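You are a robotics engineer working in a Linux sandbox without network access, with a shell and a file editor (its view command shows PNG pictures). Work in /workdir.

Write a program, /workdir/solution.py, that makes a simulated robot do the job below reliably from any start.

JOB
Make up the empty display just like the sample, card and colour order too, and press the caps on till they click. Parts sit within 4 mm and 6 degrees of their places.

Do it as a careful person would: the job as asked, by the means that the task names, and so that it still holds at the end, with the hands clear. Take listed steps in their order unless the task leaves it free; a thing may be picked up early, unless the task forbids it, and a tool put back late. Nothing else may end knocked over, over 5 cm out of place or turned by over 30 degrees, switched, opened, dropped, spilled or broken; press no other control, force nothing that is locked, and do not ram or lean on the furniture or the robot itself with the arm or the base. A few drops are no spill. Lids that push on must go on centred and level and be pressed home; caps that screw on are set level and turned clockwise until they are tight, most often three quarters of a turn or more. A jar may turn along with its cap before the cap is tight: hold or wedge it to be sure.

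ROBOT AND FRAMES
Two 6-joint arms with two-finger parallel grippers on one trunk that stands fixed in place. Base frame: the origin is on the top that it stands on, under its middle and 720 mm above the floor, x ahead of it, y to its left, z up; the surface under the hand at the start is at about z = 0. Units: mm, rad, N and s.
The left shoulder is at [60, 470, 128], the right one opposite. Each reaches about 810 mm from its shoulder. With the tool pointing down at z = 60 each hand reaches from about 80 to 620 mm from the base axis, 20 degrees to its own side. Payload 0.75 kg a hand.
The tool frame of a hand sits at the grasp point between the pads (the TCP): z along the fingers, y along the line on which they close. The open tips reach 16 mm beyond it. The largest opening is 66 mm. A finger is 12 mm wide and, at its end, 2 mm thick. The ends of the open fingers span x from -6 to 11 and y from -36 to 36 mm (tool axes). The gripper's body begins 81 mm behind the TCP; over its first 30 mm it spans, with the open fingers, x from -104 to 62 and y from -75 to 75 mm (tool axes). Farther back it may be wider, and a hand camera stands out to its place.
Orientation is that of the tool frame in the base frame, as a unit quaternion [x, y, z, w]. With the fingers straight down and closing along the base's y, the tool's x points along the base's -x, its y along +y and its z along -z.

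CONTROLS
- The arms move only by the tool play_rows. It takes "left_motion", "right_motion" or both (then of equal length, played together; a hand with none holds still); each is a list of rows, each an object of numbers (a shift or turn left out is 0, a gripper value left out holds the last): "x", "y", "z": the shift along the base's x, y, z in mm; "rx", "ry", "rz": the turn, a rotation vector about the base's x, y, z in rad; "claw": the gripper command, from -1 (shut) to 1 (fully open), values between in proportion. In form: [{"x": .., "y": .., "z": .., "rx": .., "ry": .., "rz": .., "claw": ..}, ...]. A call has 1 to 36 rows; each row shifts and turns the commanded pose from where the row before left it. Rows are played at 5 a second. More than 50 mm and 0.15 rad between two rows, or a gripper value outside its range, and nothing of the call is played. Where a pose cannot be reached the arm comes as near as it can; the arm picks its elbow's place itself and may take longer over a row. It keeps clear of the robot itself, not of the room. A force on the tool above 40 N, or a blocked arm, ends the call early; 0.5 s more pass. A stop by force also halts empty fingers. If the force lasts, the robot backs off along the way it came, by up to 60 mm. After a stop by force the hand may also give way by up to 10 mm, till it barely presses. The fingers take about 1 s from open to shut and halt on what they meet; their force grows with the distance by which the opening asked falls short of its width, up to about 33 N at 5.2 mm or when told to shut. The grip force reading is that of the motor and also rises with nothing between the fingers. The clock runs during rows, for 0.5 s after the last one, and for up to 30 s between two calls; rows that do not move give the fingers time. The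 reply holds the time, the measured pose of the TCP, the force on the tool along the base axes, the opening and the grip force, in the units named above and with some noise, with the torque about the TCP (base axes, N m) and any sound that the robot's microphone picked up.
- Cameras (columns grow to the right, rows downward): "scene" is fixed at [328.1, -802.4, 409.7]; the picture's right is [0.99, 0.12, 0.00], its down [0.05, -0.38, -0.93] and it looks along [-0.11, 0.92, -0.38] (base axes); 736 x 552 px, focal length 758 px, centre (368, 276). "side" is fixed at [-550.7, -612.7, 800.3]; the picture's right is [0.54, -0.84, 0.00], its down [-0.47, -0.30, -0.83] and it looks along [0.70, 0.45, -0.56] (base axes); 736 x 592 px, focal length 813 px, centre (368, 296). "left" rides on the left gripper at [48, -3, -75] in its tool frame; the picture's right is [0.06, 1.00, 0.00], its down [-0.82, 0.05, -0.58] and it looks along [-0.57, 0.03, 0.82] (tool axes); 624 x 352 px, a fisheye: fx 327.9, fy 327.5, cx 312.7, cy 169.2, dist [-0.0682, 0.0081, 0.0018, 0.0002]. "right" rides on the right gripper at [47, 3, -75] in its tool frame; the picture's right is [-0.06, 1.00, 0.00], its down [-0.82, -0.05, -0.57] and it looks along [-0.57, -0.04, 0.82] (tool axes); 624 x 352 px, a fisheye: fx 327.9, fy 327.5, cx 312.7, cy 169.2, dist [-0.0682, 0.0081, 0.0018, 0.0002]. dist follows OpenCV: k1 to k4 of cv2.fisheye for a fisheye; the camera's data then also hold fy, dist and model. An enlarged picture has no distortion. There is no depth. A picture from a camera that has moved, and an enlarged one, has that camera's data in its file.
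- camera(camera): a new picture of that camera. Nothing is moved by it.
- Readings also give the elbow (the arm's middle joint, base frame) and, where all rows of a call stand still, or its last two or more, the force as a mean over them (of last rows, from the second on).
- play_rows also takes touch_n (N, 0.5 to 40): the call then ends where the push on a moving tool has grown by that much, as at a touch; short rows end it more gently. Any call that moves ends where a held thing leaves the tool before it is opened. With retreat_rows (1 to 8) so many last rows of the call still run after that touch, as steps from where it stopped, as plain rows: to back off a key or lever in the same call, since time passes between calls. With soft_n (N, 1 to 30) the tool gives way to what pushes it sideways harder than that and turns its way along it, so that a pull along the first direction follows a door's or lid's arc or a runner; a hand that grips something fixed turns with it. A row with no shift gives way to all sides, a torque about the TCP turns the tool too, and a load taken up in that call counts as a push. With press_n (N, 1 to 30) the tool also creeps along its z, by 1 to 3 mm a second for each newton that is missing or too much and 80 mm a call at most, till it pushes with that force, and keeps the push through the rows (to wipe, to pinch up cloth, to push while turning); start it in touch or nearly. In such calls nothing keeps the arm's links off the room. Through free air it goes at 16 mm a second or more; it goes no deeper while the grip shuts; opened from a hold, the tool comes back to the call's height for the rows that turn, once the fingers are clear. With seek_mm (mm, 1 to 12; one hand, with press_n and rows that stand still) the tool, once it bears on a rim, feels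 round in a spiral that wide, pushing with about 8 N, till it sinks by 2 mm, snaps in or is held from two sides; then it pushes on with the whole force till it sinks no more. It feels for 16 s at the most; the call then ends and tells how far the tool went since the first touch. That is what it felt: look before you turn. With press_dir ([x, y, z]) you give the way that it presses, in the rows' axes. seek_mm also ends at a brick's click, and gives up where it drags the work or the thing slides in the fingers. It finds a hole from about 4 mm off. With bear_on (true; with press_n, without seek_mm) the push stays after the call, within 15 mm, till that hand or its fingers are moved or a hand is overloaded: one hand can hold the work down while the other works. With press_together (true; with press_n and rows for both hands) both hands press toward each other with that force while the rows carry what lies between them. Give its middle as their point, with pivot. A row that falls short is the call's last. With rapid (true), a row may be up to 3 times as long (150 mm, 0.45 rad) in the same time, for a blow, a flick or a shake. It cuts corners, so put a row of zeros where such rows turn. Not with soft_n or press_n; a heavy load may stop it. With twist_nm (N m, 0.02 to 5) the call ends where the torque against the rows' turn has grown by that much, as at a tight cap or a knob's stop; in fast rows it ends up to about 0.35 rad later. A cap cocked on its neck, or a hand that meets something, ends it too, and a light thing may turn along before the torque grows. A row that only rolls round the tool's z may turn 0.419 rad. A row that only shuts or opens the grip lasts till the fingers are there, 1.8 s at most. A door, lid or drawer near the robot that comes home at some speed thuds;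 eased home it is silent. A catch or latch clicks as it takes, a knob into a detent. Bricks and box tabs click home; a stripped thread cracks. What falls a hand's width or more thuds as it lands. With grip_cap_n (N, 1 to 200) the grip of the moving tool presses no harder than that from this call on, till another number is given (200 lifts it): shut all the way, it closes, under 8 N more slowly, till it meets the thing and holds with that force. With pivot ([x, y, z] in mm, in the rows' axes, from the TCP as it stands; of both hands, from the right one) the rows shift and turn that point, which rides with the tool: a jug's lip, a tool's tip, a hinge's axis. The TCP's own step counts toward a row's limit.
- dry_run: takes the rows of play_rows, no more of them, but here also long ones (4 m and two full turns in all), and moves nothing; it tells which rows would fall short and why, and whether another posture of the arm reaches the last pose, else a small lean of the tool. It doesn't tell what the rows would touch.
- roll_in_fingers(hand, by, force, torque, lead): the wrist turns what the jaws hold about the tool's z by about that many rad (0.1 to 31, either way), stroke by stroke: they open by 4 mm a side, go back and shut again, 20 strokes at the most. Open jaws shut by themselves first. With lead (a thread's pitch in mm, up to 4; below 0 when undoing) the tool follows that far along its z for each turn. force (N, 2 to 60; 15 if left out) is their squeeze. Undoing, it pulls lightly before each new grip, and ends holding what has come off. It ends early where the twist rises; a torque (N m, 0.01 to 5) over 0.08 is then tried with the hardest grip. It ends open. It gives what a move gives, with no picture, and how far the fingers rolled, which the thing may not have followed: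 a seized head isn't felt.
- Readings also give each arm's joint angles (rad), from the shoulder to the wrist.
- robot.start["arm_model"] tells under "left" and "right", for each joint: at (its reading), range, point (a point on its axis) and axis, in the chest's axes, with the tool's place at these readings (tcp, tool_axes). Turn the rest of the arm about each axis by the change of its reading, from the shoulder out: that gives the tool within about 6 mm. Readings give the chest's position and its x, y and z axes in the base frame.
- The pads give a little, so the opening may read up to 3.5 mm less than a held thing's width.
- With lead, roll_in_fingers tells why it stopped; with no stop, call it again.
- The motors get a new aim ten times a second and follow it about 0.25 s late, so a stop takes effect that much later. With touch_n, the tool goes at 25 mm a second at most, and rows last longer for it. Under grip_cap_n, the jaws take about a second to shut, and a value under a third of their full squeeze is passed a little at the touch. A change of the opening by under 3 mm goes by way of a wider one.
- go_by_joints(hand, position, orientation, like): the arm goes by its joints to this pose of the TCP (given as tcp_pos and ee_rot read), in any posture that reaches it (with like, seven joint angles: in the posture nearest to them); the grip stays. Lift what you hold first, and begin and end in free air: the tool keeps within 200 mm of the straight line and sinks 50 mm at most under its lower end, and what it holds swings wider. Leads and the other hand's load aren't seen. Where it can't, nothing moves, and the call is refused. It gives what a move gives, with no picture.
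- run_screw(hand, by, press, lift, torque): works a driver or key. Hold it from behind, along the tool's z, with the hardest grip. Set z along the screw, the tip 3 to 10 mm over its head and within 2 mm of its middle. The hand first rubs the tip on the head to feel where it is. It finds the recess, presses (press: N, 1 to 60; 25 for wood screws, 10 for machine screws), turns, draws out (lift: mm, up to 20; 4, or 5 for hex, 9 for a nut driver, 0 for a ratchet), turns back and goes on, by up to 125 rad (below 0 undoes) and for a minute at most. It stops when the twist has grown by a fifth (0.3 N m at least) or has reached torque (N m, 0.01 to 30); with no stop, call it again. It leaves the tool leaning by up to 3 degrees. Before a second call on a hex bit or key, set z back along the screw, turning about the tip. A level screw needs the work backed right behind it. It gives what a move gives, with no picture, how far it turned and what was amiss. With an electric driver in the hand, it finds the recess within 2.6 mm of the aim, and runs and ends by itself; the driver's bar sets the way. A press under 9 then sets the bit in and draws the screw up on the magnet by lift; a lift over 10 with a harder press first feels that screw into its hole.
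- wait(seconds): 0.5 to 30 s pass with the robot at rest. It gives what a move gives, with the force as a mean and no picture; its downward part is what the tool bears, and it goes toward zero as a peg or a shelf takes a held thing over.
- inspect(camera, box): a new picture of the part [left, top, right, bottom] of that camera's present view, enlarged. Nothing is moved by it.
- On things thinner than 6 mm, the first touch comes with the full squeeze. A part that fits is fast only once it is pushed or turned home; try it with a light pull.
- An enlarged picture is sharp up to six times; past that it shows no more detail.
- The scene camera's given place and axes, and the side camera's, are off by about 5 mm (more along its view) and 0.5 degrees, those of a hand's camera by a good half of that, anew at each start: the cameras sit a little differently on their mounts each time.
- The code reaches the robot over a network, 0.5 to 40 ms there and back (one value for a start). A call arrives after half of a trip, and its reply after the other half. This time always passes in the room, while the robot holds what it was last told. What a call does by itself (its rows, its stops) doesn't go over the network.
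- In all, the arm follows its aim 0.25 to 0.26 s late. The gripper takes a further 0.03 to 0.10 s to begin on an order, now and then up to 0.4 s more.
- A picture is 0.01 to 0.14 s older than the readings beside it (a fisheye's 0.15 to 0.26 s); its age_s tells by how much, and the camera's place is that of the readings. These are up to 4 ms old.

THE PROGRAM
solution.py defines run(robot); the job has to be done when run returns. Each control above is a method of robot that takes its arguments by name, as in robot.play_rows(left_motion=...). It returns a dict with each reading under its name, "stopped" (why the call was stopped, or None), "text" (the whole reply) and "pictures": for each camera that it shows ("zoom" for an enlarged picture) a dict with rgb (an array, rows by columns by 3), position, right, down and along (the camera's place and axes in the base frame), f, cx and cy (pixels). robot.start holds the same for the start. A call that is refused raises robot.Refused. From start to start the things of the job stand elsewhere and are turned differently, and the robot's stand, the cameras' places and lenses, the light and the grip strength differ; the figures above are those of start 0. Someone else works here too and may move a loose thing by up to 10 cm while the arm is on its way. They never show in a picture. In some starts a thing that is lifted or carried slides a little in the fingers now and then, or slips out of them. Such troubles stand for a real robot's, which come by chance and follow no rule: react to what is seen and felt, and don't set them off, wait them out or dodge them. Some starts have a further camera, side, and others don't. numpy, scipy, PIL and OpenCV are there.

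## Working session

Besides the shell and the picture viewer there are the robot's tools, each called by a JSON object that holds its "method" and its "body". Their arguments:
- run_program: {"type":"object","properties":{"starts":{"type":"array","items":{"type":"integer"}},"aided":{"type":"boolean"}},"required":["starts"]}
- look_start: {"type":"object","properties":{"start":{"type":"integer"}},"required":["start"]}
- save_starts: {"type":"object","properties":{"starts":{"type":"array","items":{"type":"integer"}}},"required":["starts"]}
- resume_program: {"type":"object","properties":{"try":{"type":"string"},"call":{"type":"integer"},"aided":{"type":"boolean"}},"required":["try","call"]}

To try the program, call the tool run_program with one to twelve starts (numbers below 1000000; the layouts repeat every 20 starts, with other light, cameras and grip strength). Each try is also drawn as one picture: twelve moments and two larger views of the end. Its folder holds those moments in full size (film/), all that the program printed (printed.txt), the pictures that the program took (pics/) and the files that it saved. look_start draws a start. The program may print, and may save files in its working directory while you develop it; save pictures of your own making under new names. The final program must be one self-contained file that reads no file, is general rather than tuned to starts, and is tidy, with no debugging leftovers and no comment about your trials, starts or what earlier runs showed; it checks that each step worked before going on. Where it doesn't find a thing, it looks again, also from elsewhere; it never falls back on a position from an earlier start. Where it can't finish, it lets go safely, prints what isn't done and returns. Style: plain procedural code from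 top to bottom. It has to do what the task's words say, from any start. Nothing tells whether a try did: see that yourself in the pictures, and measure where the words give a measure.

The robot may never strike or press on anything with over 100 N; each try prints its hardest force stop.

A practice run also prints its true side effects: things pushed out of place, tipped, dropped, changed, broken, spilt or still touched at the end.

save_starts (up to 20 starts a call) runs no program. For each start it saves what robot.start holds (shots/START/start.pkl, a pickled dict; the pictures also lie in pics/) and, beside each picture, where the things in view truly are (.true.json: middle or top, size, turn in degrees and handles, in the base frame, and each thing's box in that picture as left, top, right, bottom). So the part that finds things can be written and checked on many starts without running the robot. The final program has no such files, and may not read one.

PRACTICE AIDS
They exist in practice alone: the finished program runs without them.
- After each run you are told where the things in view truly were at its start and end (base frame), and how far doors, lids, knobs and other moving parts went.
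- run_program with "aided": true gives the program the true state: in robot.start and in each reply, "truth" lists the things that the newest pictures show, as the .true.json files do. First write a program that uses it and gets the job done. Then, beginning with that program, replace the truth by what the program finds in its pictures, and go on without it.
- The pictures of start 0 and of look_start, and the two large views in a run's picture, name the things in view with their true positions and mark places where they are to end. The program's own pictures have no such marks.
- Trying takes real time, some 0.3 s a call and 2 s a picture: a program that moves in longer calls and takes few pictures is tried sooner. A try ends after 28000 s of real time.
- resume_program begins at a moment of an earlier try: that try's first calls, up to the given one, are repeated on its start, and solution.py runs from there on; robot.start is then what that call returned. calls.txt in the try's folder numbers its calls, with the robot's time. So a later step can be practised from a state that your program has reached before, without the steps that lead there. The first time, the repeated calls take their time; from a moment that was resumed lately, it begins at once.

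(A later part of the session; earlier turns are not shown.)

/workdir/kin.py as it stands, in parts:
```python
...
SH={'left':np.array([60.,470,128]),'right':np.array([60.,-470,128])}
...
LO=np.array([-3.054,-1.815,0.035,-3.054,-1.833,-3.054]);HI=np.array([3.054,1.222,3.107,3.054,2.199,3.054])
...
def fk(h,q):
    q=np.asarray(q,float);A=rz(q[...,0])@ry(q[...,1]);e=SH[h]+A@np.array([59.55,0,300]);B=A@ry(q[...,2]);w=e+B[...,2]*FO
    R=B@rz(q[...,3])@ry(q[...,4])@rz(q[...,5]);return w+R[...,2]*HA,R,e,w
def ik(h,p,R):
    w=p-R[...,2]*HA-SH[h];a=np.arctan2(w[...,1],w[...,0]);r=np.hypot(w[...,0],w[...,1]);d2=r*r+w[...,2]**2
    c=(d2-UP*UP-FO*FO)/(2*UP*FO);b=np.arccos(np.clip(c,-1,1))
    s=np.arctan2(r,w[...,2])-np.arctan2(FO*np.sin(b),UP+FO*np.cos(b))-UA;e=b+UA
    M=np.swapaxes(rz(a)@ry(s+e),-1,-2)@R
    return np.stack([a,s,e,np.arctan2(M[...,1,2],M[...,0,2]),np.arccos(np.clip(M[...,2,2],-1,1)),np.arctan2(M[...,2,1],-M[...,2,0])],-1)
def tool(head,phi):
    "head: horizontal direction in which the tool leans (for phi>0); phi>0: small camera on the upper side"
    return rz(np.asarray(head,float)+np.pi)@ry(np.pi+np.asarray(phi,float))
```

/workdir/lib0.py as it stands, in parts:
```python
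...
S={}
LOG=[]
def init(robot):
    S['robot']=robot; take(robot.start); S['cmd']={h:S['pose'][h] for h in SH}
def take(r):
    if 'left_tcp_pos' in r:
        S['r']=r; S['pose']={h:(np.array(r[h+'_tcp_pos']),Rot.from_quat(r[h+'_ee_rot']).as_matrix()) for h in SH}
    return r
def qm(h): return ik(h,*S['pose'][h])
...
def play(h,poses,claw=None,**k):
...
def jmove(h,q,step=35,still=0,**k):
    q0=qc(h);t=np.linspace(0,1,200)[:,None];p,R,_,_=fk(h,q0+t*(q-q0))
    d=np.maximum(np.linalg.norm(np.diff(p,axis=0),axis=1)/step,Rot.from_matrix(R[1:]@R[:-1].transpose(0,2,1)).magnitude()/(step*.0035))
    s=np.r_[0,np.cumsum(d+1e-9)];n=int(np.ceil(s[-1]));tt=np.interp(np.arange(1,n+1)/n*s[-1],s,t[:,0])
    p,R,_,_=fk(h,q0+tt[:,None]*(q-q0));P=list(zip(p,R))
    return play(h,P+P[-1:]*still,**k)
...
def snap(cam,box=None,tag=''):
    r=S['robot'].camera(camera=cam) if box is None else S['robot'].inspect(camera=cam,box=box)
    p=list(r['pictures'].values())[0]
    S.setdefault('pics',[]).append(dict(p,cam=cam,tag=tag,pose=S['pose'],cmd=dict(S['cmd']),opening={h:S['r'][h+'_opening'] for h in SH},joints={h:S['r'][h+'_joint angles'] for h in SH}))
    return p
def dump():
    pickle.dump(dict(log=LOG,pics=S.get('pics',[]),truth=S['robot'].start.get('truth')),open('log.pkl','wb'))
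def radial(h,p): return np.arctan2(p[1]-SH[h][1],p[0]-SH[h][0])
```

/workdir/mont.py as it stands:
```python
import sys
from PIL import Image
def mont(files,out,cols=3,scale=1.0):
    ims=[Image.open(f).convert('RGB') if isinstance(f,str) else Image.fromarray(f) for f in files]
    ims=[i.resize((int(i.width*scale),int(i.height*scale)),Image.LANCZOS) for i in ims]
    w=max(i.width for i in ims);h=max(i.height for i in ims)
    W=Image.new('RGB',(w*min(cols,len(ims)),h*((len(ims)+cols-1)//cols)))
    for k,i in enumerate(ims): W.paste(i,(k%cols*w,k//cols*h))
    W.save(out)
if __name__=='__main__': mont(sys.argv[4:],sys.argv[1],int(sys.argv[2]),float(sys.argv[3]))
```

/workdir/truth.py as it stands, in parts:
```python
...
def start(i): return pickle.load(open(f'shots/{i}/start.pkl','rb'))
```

View /workdir/v/a.png

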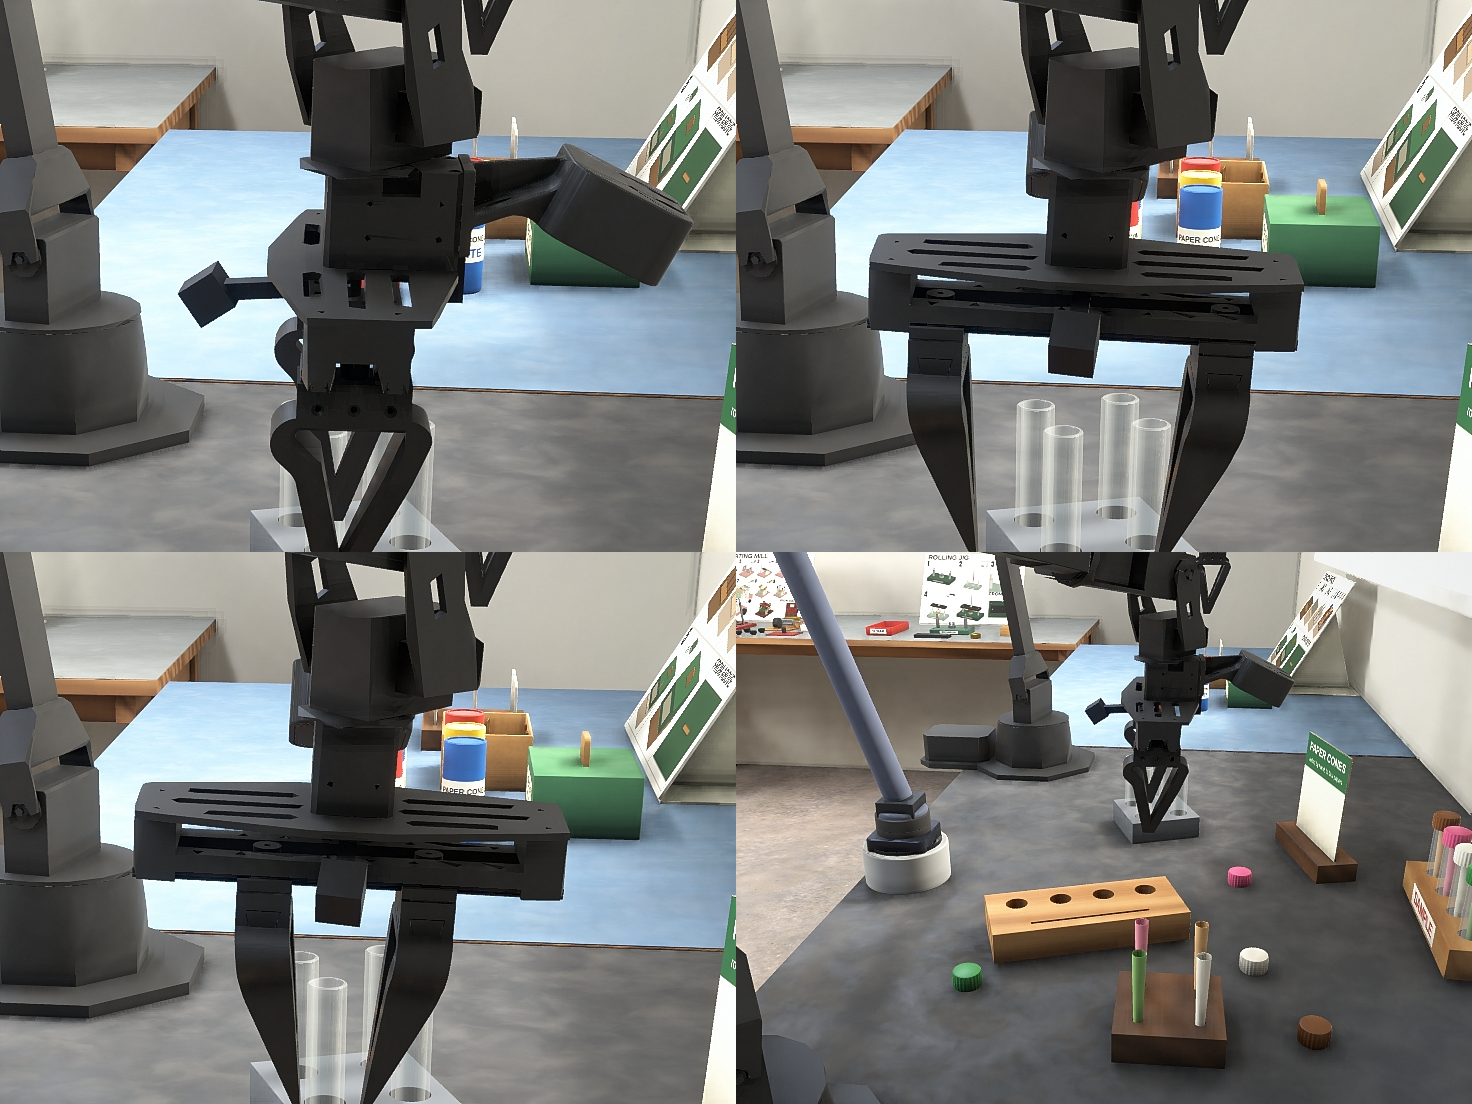

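```bash
cd /workdir; cat > plot.py <<'E'
import numpy as np, cv2
COL=[(255,60,60),(40,160,40),(60,60,255),(200,140,0),(170,0,170),(0,170,170)]
def plot(series,w=620,h=300,title=''):
    im=np.full((h,w,3),255,np.uint8);X=np.concatenate([s[0] for s in series]);Y=np.concatenate([s[1] for s in series])
    x0,x1,y0,y1=X.min(),X.max()+1e-9,Y.min(),Y.max()+1e-9
    for k,s in enumerate(series):
        P=np.stack([45+(np.array(s[0])-x0)/(x1-x0)*(w-55),h-20-(np.array(s[1])-y0)/(y1-y0)*(h-40)],-1).astype(np.int32)
        if len(s)<3: cv2.polylines(im,[P],False,COL[k%6],1,cv2.LINE_AA)
        for p in P: cv2.circle(im,tuple(int(v) for v in p),2,COL[k%6],-1)
    for t,o in((f'{y1:.1f}',(0,22)),(f'{y0:.1f}',(0,h-20)),(f'{x0:.1f}',(45,h-4)),(f'{x1:.1f}',(w-50,h-4)),(title,(w//3,14))): cv2.putText(im,t,o,0,.42,(0,0,0),1,cv2.LINE_AA)
    return im
E
python3 -c "
import pickle,numpy as np
from plot import *; from mont import mont
D=pickle.load(open('runs/005_start0/log.pkl','rb'))
seg=[];on=False
for l in D['log']:
    if isinstance(l,str):
        if l=='tri': seg.append([]);on=True
        if l=='end': on=False
    elif on: seg[-1].append(l)
ims=[]
for s in seg:
    qc=np.array([l['qc'] for l in s]);qm=np.array([l['qm'] for l in s]);qj=np.array([np.delete(l['r']['right_joint angles'],2) for l in s]);x=np.arange(len(s))
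    for j in range(6): ims.append(plot([(x,(v[:,j]-qc[0,j])*1e3) for v in(qc,qm,qj)],title=f'joint {j} red cmd, green tcp, blue joint',h=250))
mont(ims,'v/a.png',3)
print(seg[0][5]['r']['text'])
"
```

```text
time: 10.3
left_tcp_pos: [352.4, 399.9, 286.0]
left_ee_rot: [0.0, 1.0, -0.008, -0.009]
left_ft_force: [4.6, -1.3, 2.7]
left_ft_torque: [0.04, 0.11, 0.03]
left_opening: 66.0
left_grip_force: 0.0
left_joint angles: [0.222, -0.169, 0.0, 1.567, 0.021, 1.759, 0.225]
left_elbow: [69.0, 469.8, 431.4]
right_tcp_pos: [264.4, -200.6, 187.9]
right_ee_rot: [-0.429, 0.903, 0.002, -0.033]
right_ft_force: [0.1, 0.2, 2.3]
right_ft_torque: [0.03, -0.12, 0.02]
right_opening: 65.9
right_grip_force: 0.1
right_joint angles: [0.902, -0.023, 0.0, 1.735, 0.031, 1.489, 0.01]
right_elbow: [94.1, -429.6, 429.8]
right joints allow a turn about the tool's z of: [2.967, -2.967]
chest position: [0.1, -0.1, 127.8]
chest axes: [[1.0, 0.0, 0.0], [0.0, 1.0, 0.0], [0.0, 0.0, 1.0]]
```

View /workdir/v/a.png

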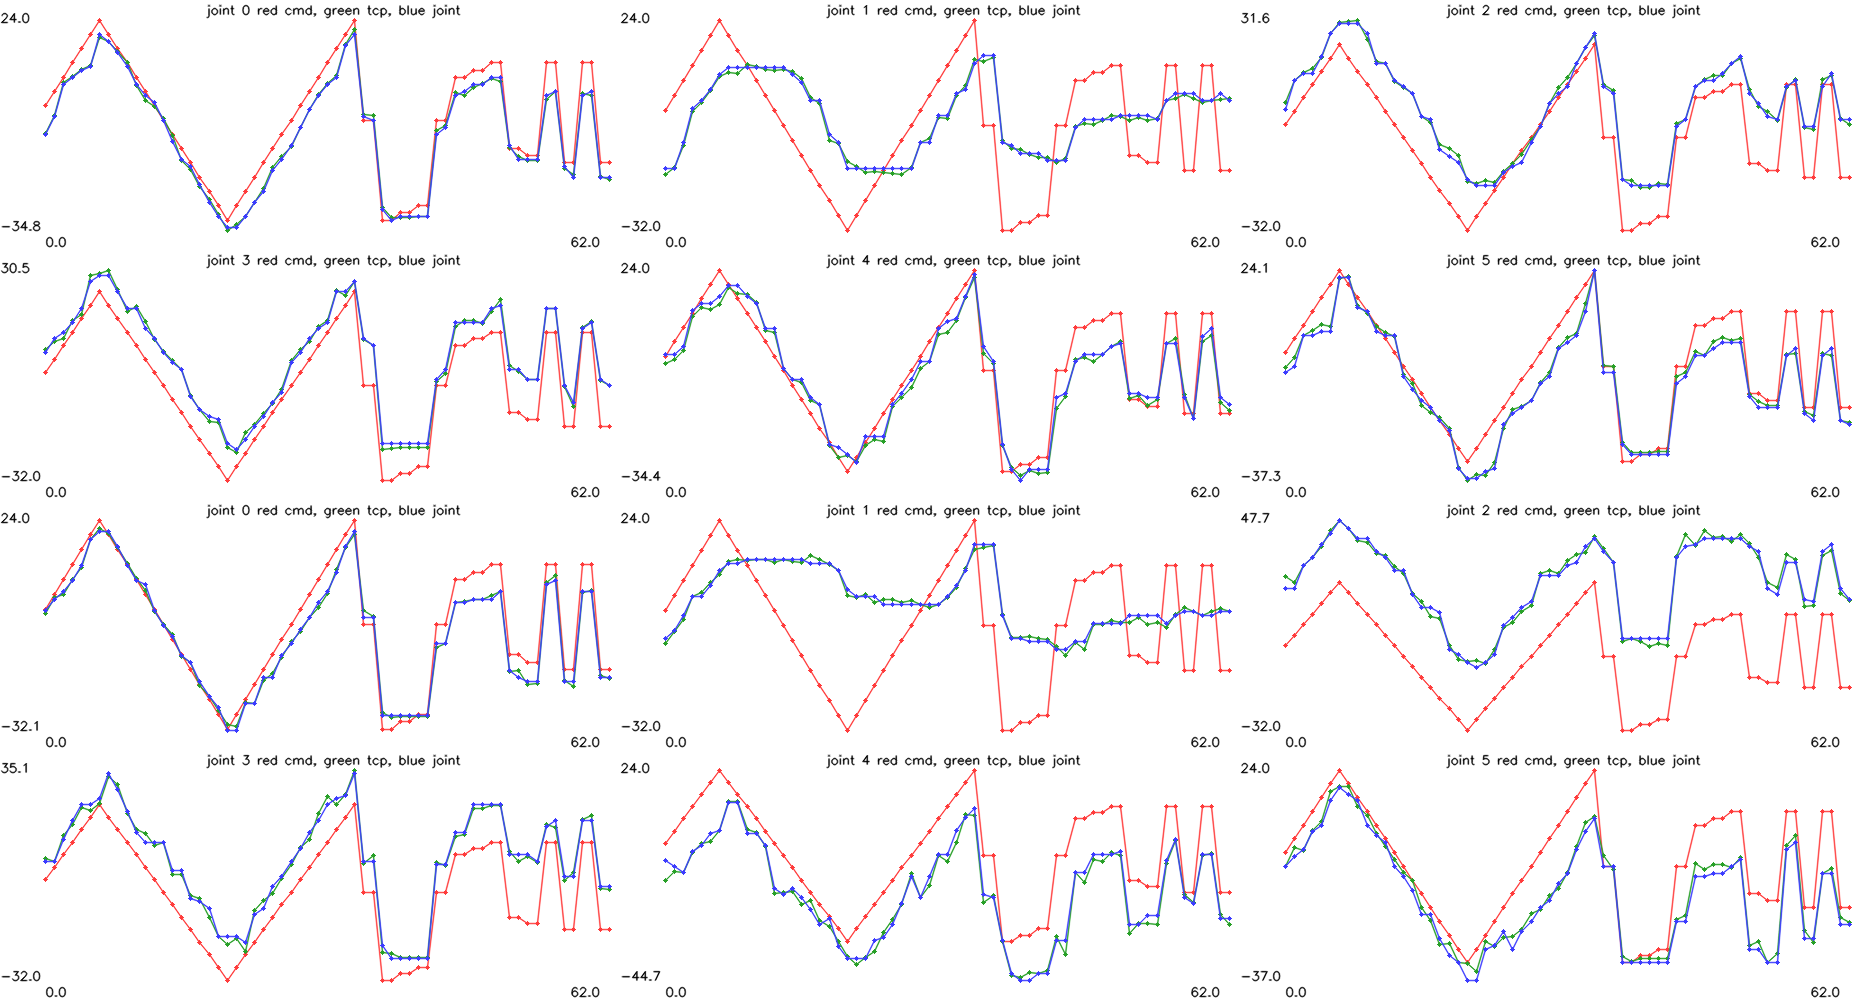

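```bash
cd /workdir; cat > solution.py <<'E'
import sys; sys.path.insert(0,'/workdir')
from lib0 import *
def run(robot):
    init(robot);t0=time.time()
    jmove('left',ik('left',np.array([350.,400,280]),tool(np.pi,0)))
    h='right'
    p=np.array([330.,20,160]);R=tool(radial(h,p)+np.pi,-0.4);q=ik(h,p,R)
    jmove(h,q,still=2)
    LOG.append('still')
    for i in range(14): play(h,[S['cmd'][h]]*2)
    LOG.append('wait')
    for i in range(6):
        r=take(robot.wait(seconds=1));LOG.append(dict(h=h,qc=qc(h),qm=qm(h),r={a:b for a,b in r.items() if a not in('pictures','truth')}))
    LOG.append('tiny')
    for i in range(16): play(h,[(S['cmd'][h][0]+[0.3,0,0],R)])
    LOG.append('loop')
    rng=np.random.default_rng(0)
    for k in range(5):
        g=p+rng.uniform(-4,4,3)
        for i in range(8):
            play(h,[(S['cmd'][h][0]+0.8*(g-S['pose'][h][0]),R)])
            LOG[-1]['goal']=g
    dump()
E
cat > an1.py <<'E'
import pickle,numpy as np,sys
from plot import *; from mont import mont; from kin import *
np.set_printoptions(precision=1,suppress=True,linewidth=200)
D=pickle.load(open(sys.argv[1]+'/log.pkl','rb'));seg={};m='pre'
for l in D['log']:
    if isinstance(l,str): m=l
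    else: seg.setdefault(m,[]).append(l)
ims=[]
for m in ('still','wait','tiny','loop'):
    s=seg[m];x=np.arange(len(s));P=np.array([l['r']['right_tcp_pos'] for l in s]);Q=np.array([l['qm'] for l in s])
    ref=np.array([l['goal'] for l in s]) if m=='loop' else P[0]
    ims.append(plot([(x,(P-ref)[:,j]) for j in range(3)],title=m+' xyz',h=250,w=470))
    ims.append(plot([(x,(Q-Q[0])[:,j]*1e3) for j in range(6)],title=m+' joints',h=250,w=470))
mont(ims,'v/a.png',4)
E
```

```text
(no output)
```

{"method": "run_program", "body": {"starts": [0]}}

```text
start 0: the program ran to its end; ended at 69 s after 78 calls; force stops 0; side effects: none; picture: runs/006_start0/film.png
truly, at the start (base frame, mm): display block middle [231.0, -107.0, 17.0], turned -160.0 degrees; header card middle [496.0, 111.0, 79.0], turned -75.0 degrees; clear tube middle [255.0, 204.0, 52.0], turned -68.0 degrees; brown cone middle [347.0, -237.0, 48.0], turned -88.0 degrees; clear tube middle [274.0, 158.0, 52.0], turned -68.0 degrees; pink cone middle [297.0, -239.0, 48.0], turned -88.0 degrees; clear tube middle [302.0, 223.0, 52.0], turned -68.0 degrees; white cone middle [349.0, -287.0, 48.0], turned -88.0 degrees; clear tube middle [320.0, 176.0, 52.0], turned -68.0 degrees; green cone middle [299.0, -289.0, 48.0], turned -88.0 degrees; brown cap middle [444.0, -261.0, 8.0], turned -12.0 degrees; pink cap middle [397.0, 29.0, 8.0], turned 20.0 degrees; white cap middle [401.0, -157.0, 8.0], turned 87.0 degrees; green cap middle [135.0, -215.0, 8.0], turned 154.0 degrees; tube rack middle [288.0, 190.0, 15.0], turned -68.0 degrees; card holder middle [494.0, 110.0, 12.0], turned -75.0 degrees
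truly, at the end (base frame, mm): display block middle [231.0, -107.0, 17.0], turned -160.0 degrees; header card middle [496.0, 111.0, 79.0], turned -75.0 degrees; clear tube middle [255.0, 204.0, 52.0], turned -68.0 degrees; brown cone middle [347.0, -237.0, 48.0], turned -88.0 degrees; clear tube middle [274.0, 158.0, 52.0], turned -68.0 degrees; pink cone middle [297.0, -239.0, 48.0], turned -88.0 degrees; clear tube middle [302.0, 223.0, 52.0], turned -68.0 degrees; white cone middle [349.0, -287.0, 48.0], turned -88.0 degrees; clear tube middle [320.0, 176.0, 52.0], turned -68.0 degrees; green cone middle [299.0, -289.0, 48.0], turned -88.0 degrees; brown cap middle [444.0, -261.0, 8.0], turned -12.0 degrees; pink cap middle [397.0, 29.0, 8.0], turned 20.0 degrees; white cap middle [401.0, -157.0, 8.0], turned 87.0 degrees; green cap middle [135.0, -215.0, 8.0], turned 154.0 degrees; tube rack middle [288.0, 190.0, 15.0], turned -68.0 degrees; card holder middle [494.0, 110.0, 12.0], turned -75.0 degrees
```

```bash
cd /workdir; python3 an1.py $(ls -d runs/* | tail -1)
```

```text
(no output)
```

View /workdir/v/a.png

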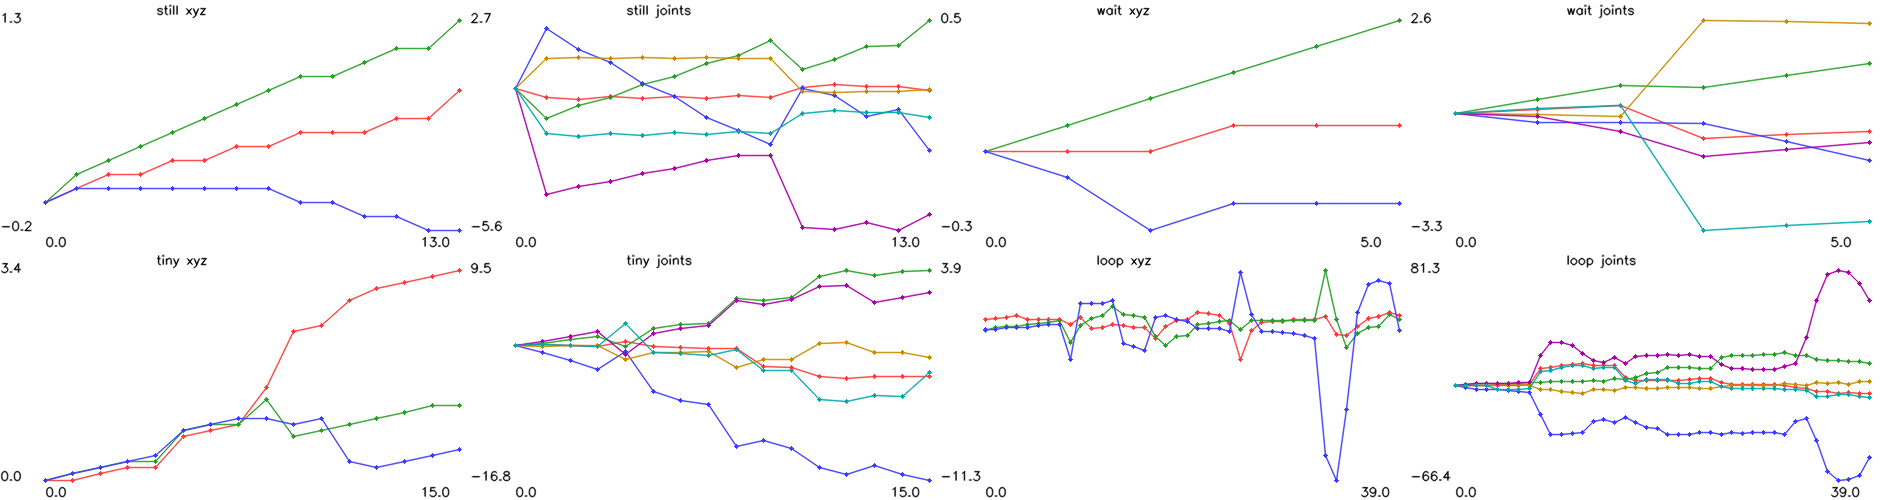

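```bash
cd /workdir
cat > solution.py <<'E'
import sys; sys.path.insert(0,'/workdir')
from lib0 import *
GP=np.array([[0,36,16],[0,-36,16],[-115,0,-85],[-115,0,-135],[65,0,-70],[0,78,-65],[0,-78,-65],[0,0,-235]])
def safe(h,q):
    p,R,e,w=fk(h,q);X=p[...,None,:]+GP@np.swapaxes(R,-1,-2)
    return (X[...,2].min()>185)&(X[...,0].max()<540)&(X[...,0].min()>70)&np.all(q>LO+.1)&np.all(q<HI-.1)&(q[...,2].min()>.5)&(q[...,4].min()>.4)
def run(robot):
    init(robot);rng=np.random.default_rng(1)
    T=[np.array(t['centre']) for t in robot.start['truth'] if t['name'] in('display block','tube rack','cone rack')]
    B=[np.array(t['centre']) for t in robot.start['truth'] if t['name']=='display block']*2
    park={h:ik(h,np.array([300.,SH[h][1]*0.95,300]),tool(np.pi,0)) for h in SH}
    for h in SH: jmove(h,park[h])
    for h in SH:
        n=0
        for it in range(20000):
            t=(T+B)[rng.integers(len(T+B))];R=tool(rng.uniform(-np.pi,np.pi),rng.uniform(-.3,.9))
            d=R@np.array([-.3,0,.95]);p=t-d*rng.uniform(270,380)-R@[48,0,-75];q=ik(h,p,R)
            if not safe(h,qc(h)+np.linspace(.3,1,12)[:,None]*(q-qc(h))): continue
            r=jmove(h,q,step=42,still=2)
            snap(h,[80,0,544,352])
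            n+=1
            if n%6==0: snap(h)
            if n==22: break
        jmove(h,park[h])
    snap('scene');snap('side')
    dump()
E
```

```text
(no output)
```

{"method": "run_program", "body": {"starts": [2,7,13], "aided": true}}

```text
start 2: the program ran to its end; ended at 190 s after 101 calls; force stops 0; side effects: none; picture: runs/007_start2/film.png
truly, at the start (base frame, mm): display block middle [222.0, -4.0, 17.0], turned -52.0 degrees; header card middle [444.0, 163.0, 79.0], turned -70.0 degrees; clear tube middle [188.0, 260.0, 52.0], turned -123.0 degrees; brown cone middle [294.0, -261.0, 48.0], turned -73.0 degrees; clear tube middle [161.0, 218.0, 52.0], turned -123.0 degrees; pink cone middle [246.0, -276.0, 48.0], turned -73.0 degrees; clear tube middle [230.0, 233.0, 52.0], turned -123.0 degrees; white cone middle [309.0, -309.0, 48.0], turned -73.0 degrees; clear tube middle [203.0, 191.0, 52.0], turned -123.0 degrees; green cone middle [261.0, -323.0, 48.0], turned -73.0 degrees; brown cap middle [373.0, -158.0, 8.0], turned -20.0 degrees; pink cap middle [296.0, -163.0, 8.0], turned -107.0 degrees; white cap middle [421.0, -148.0, 8.0], turned -91.0 degrees; green cap middle [80.0, -84.0, 8.0], turned -90.0 degrees; card holder middle [442.0, 162.0, 12.0], turned -70.0 degrees; tube rack middle [195.0, 225.0, 15.0], turned -123.0 degrees
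truly, at the end (base frame, mm): display block middle [222.0, -4.0, 17.0], turned -52.0 degrees; header card middle [444.0, 163.0, 79.0], turned -70.0 degrees; clear tube middle [188.0, 260.0, 52.0], turned -123.0 degrees; brown cone middle [294.0, -261.0, 48.0], turned -73.0 degrees; clear tube middle [161.0, 218.0, 52.0], turned -123.0 degrees; pink cone middle [246.0, -276.0, 48.0], turned -73.0 degrees; clear tube middle [230.0, 233.0, 52.0], turned -123.0 degrees; white cone middle [309.0, -309.0, 48.0], turned -73.0 degrees; clear tube middle [203.0, 191.0, 52.0], turned -123.0 degrees; green cone middle [261.0, -323.0, 48.0], turned -73.0 degrees; brown cap middle [373.0, -158.0, 8.0], turned -20.0 degrees; pink cap middle [296.0, -163.0, 8.0], turned -107.0 degrees; white cap middle [421.0, -148.0, 8.0], turned -91.0 degrees; green cap middle [80.0, -84.0, 8.0], turned -90.0 degrees; cone rack middle [277.0, -292.0, 14.0], turned -73.0 degrees; tube rack middle [195.0, 225.0, 15.0], turned -123.0 degrees

start 7: the program ran to its end; ended at 191 s after 100 calls; force stops 0; side effects: none; picture: runs/007_start7/film.png
truly, at the start (base frame, mm): display block middle [237.0, -13.0, 17.0], turned 178.0 degrees; header card middle [434.0, 231.0, 79.0], turned -114.0 degrees; clear tube middle [188.0, 146.0, 52.0], turned -93.0 degrees; brown cone middle [435.0, -161.0, 48.0], turned -93.0 degrees; clear tube middle [185.0, 96.0, 52.0], turned -93.0 degrees; pink cone middle [385.0, -158.0, 48.0], turned -93.0 degrees; clear tube middle [238.0, 144.0, 52.0], turned -93.0 degrees; white cone middle [432.0, -211.0, 48.0], turned -93.0 degrees; clear tube middle [235.0, 94.0, 52.0], turned -93.0 degrees; green cone middle [382.0, -208.0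, 48.0], turned -93.0 degrees; brown cap middle [403.0, 58.0, 8.0], turned -14.0 degrees; pink cap middle [213.0, -100.0, 8.0], turned -65.0 degrees; white cap middle [244.0, -253.0, 8.0], turned 135.0 degrees; green cap middle [347.0, 114.0, 8.0], turned 127.0 degrees; cone rack middle [409.0, -185.0, 14.0], turned -93.0 degrees; tube rack middle [212.0, 120.0, 15.0], turned -93.0 degrees
truly, at the end (base frame, mm): display block middle [237.0, -13.0, 17.0], turned 178.0 degrees; header card middle [434.0, 231.0, 79.0], turned -114.0 degrees; clear tube middle [188.0, 146.0, 52.0], turned -93.0 degrees; brown cone middle [435.0, -161.0, 48.0], turned -93.0 degrees; clear tube middle [185.0, 96.0, 52.0], turned -93.0 degrees; pink cone middle [385.0, -158.0, 48.0], turned -93.0 degrees; clear tube middle [238.0, 144.0, 52.0], turned -93.0 degrees; white cone middle [432.0, -211.0, 48.0], turned -93.0 degrees; clear tube middle [235.0, 94.0, 52.0], turned -93.0 degrees; green cone middle [382.0, -208.0, 48.0], turned -93.0 degrees; brown cap middle [403.0, 58.0, 8.0], turned -14.0 degrees; pink cap middle [213.0, -100.0, 8.0], turned -65.0 degrees; white cap middle [244.0, -253.0, 8.0], turned 135.0 degrees; green cap middle [347.0, 114.0, 8.0], turned 127.0 degrees; card holder middle [432.0, 232.0, 12.0], turned -114.0 degrees; cone rack middle [409.0, -185.0, 14.0], turned -93.0 degrees

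start 13: the program ran to its end; ended at 188 s after 100 calls; force stops 0; side effects: none; picture: runs/007_start13/film.png
truly, at the start (base frame, mm): display block middle [214.0, 11.0, 17.0], turned -17.0 degrees; header card middle [464.0, 225.0, 79.0], turned -85.0 degrees; clear tube middle [298.0, 194.0, 52.0], turned -102.0 degrees; brown cone middle [454.0, -146.0, 48.0], turned -77.0 degrees; clear tube middle [288.0, 145.0, 52.0], turned -102.0 degrees; pink cone middle [405.0, -158.0, 48.0], turned -77.0 degrees; clear tube middle [347.0, 184.0, 52.0], turned -102.0 degrees; white cone middle [465.0, -195.0, 48.0], turned -77.0 degrees; clear tube middle [336.0, 135.0, 52.0], turned -102.0 degrees; green cone middle [417.0, -206.0, 48.0], turned -77.0 degrees; brown cap middle [315.0, -188.0, 8.0], turned 64.0 degrees; pink cap middle [108.0, -285.0, 8.0], turned 89.0 degrees; white cap middle [440.0, 52.0, 8.0], turned 43.0 degrees; green cap middle [390.0, -300.0, 8.0], turned -5.0 degrees; cone rack middle [435.0, -176.0, 14.0], turned -77.0 degrees; tube rack middle [317.0, 164.0, 15.0], turned -102.0 degrees
truly, at the end (base frame, mm): display block middle [214.0, 11.0, 17.0], turned -17.0 degrees; header card middle [464.0, 225.0, 79.0], turned -85.0 degrees; clear tube middle [298.0, 194.0, 52.0], turned -102.0 degrees; brown cone middle [454.0, -146.0, 48.0], turned -77.0 degrees; clear tube middle [288.0, 145.0, 52.0], turned -102.0 degrees; pink cone middle [405.0, -158.0, 48.0], turned -77.0 degrees; clear tube middle [347.0, 184.0, 52.0], turned -102.0 degrees; white cone middle [465.0, -195.0, 48.0], turned -77.0 degrees; clear tube middle [336.0, 135.0, 52.0], turned -102.0 degrees; green cone middle [417.0, -206.0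, 48.0], turned -77.0 degrees; brown cap middle [315.0, -188.0, 8.0], turned 64.0 degrees; pink cap middle [108.0, -285.0, 8.0], turned 89.0 degrees; white cap middle [440.0, 52.0, 8.0], turned 43.0 degrees; green cap middle [390.0, -300.0, 8.0], turned -5.0 degrees; card holder middle [461.0, 224.0, 12.0], turned -85.0 degrees; tube rack middle [317.0, 164.0, 15.0], turned -102.0 degrees
```

```bash
cd /workdir; ls runs; python3 -c "
import pickle,glob
from mont import mont
D=pickle.load(open(sorted(glob.glob('runs/*start7'))[-1]+'/log.pkl','rb'))
P=[p for p in D['pics'] if 'dist' not in p]
print([(p['f'],p['cx'],p['cy']) for p in P[:2]],len(P))
mont([p['rgb'] for p in P[2:40:4]],'v/a.png',5,0.62)"
```

```text
002_start2
003_start2
004_start2
005_start0
006_start0
007_start13
007_start2
007_start7
[(282.8, 313.4, 299.0), (282.8, 313.4, 299.0)] 46
```

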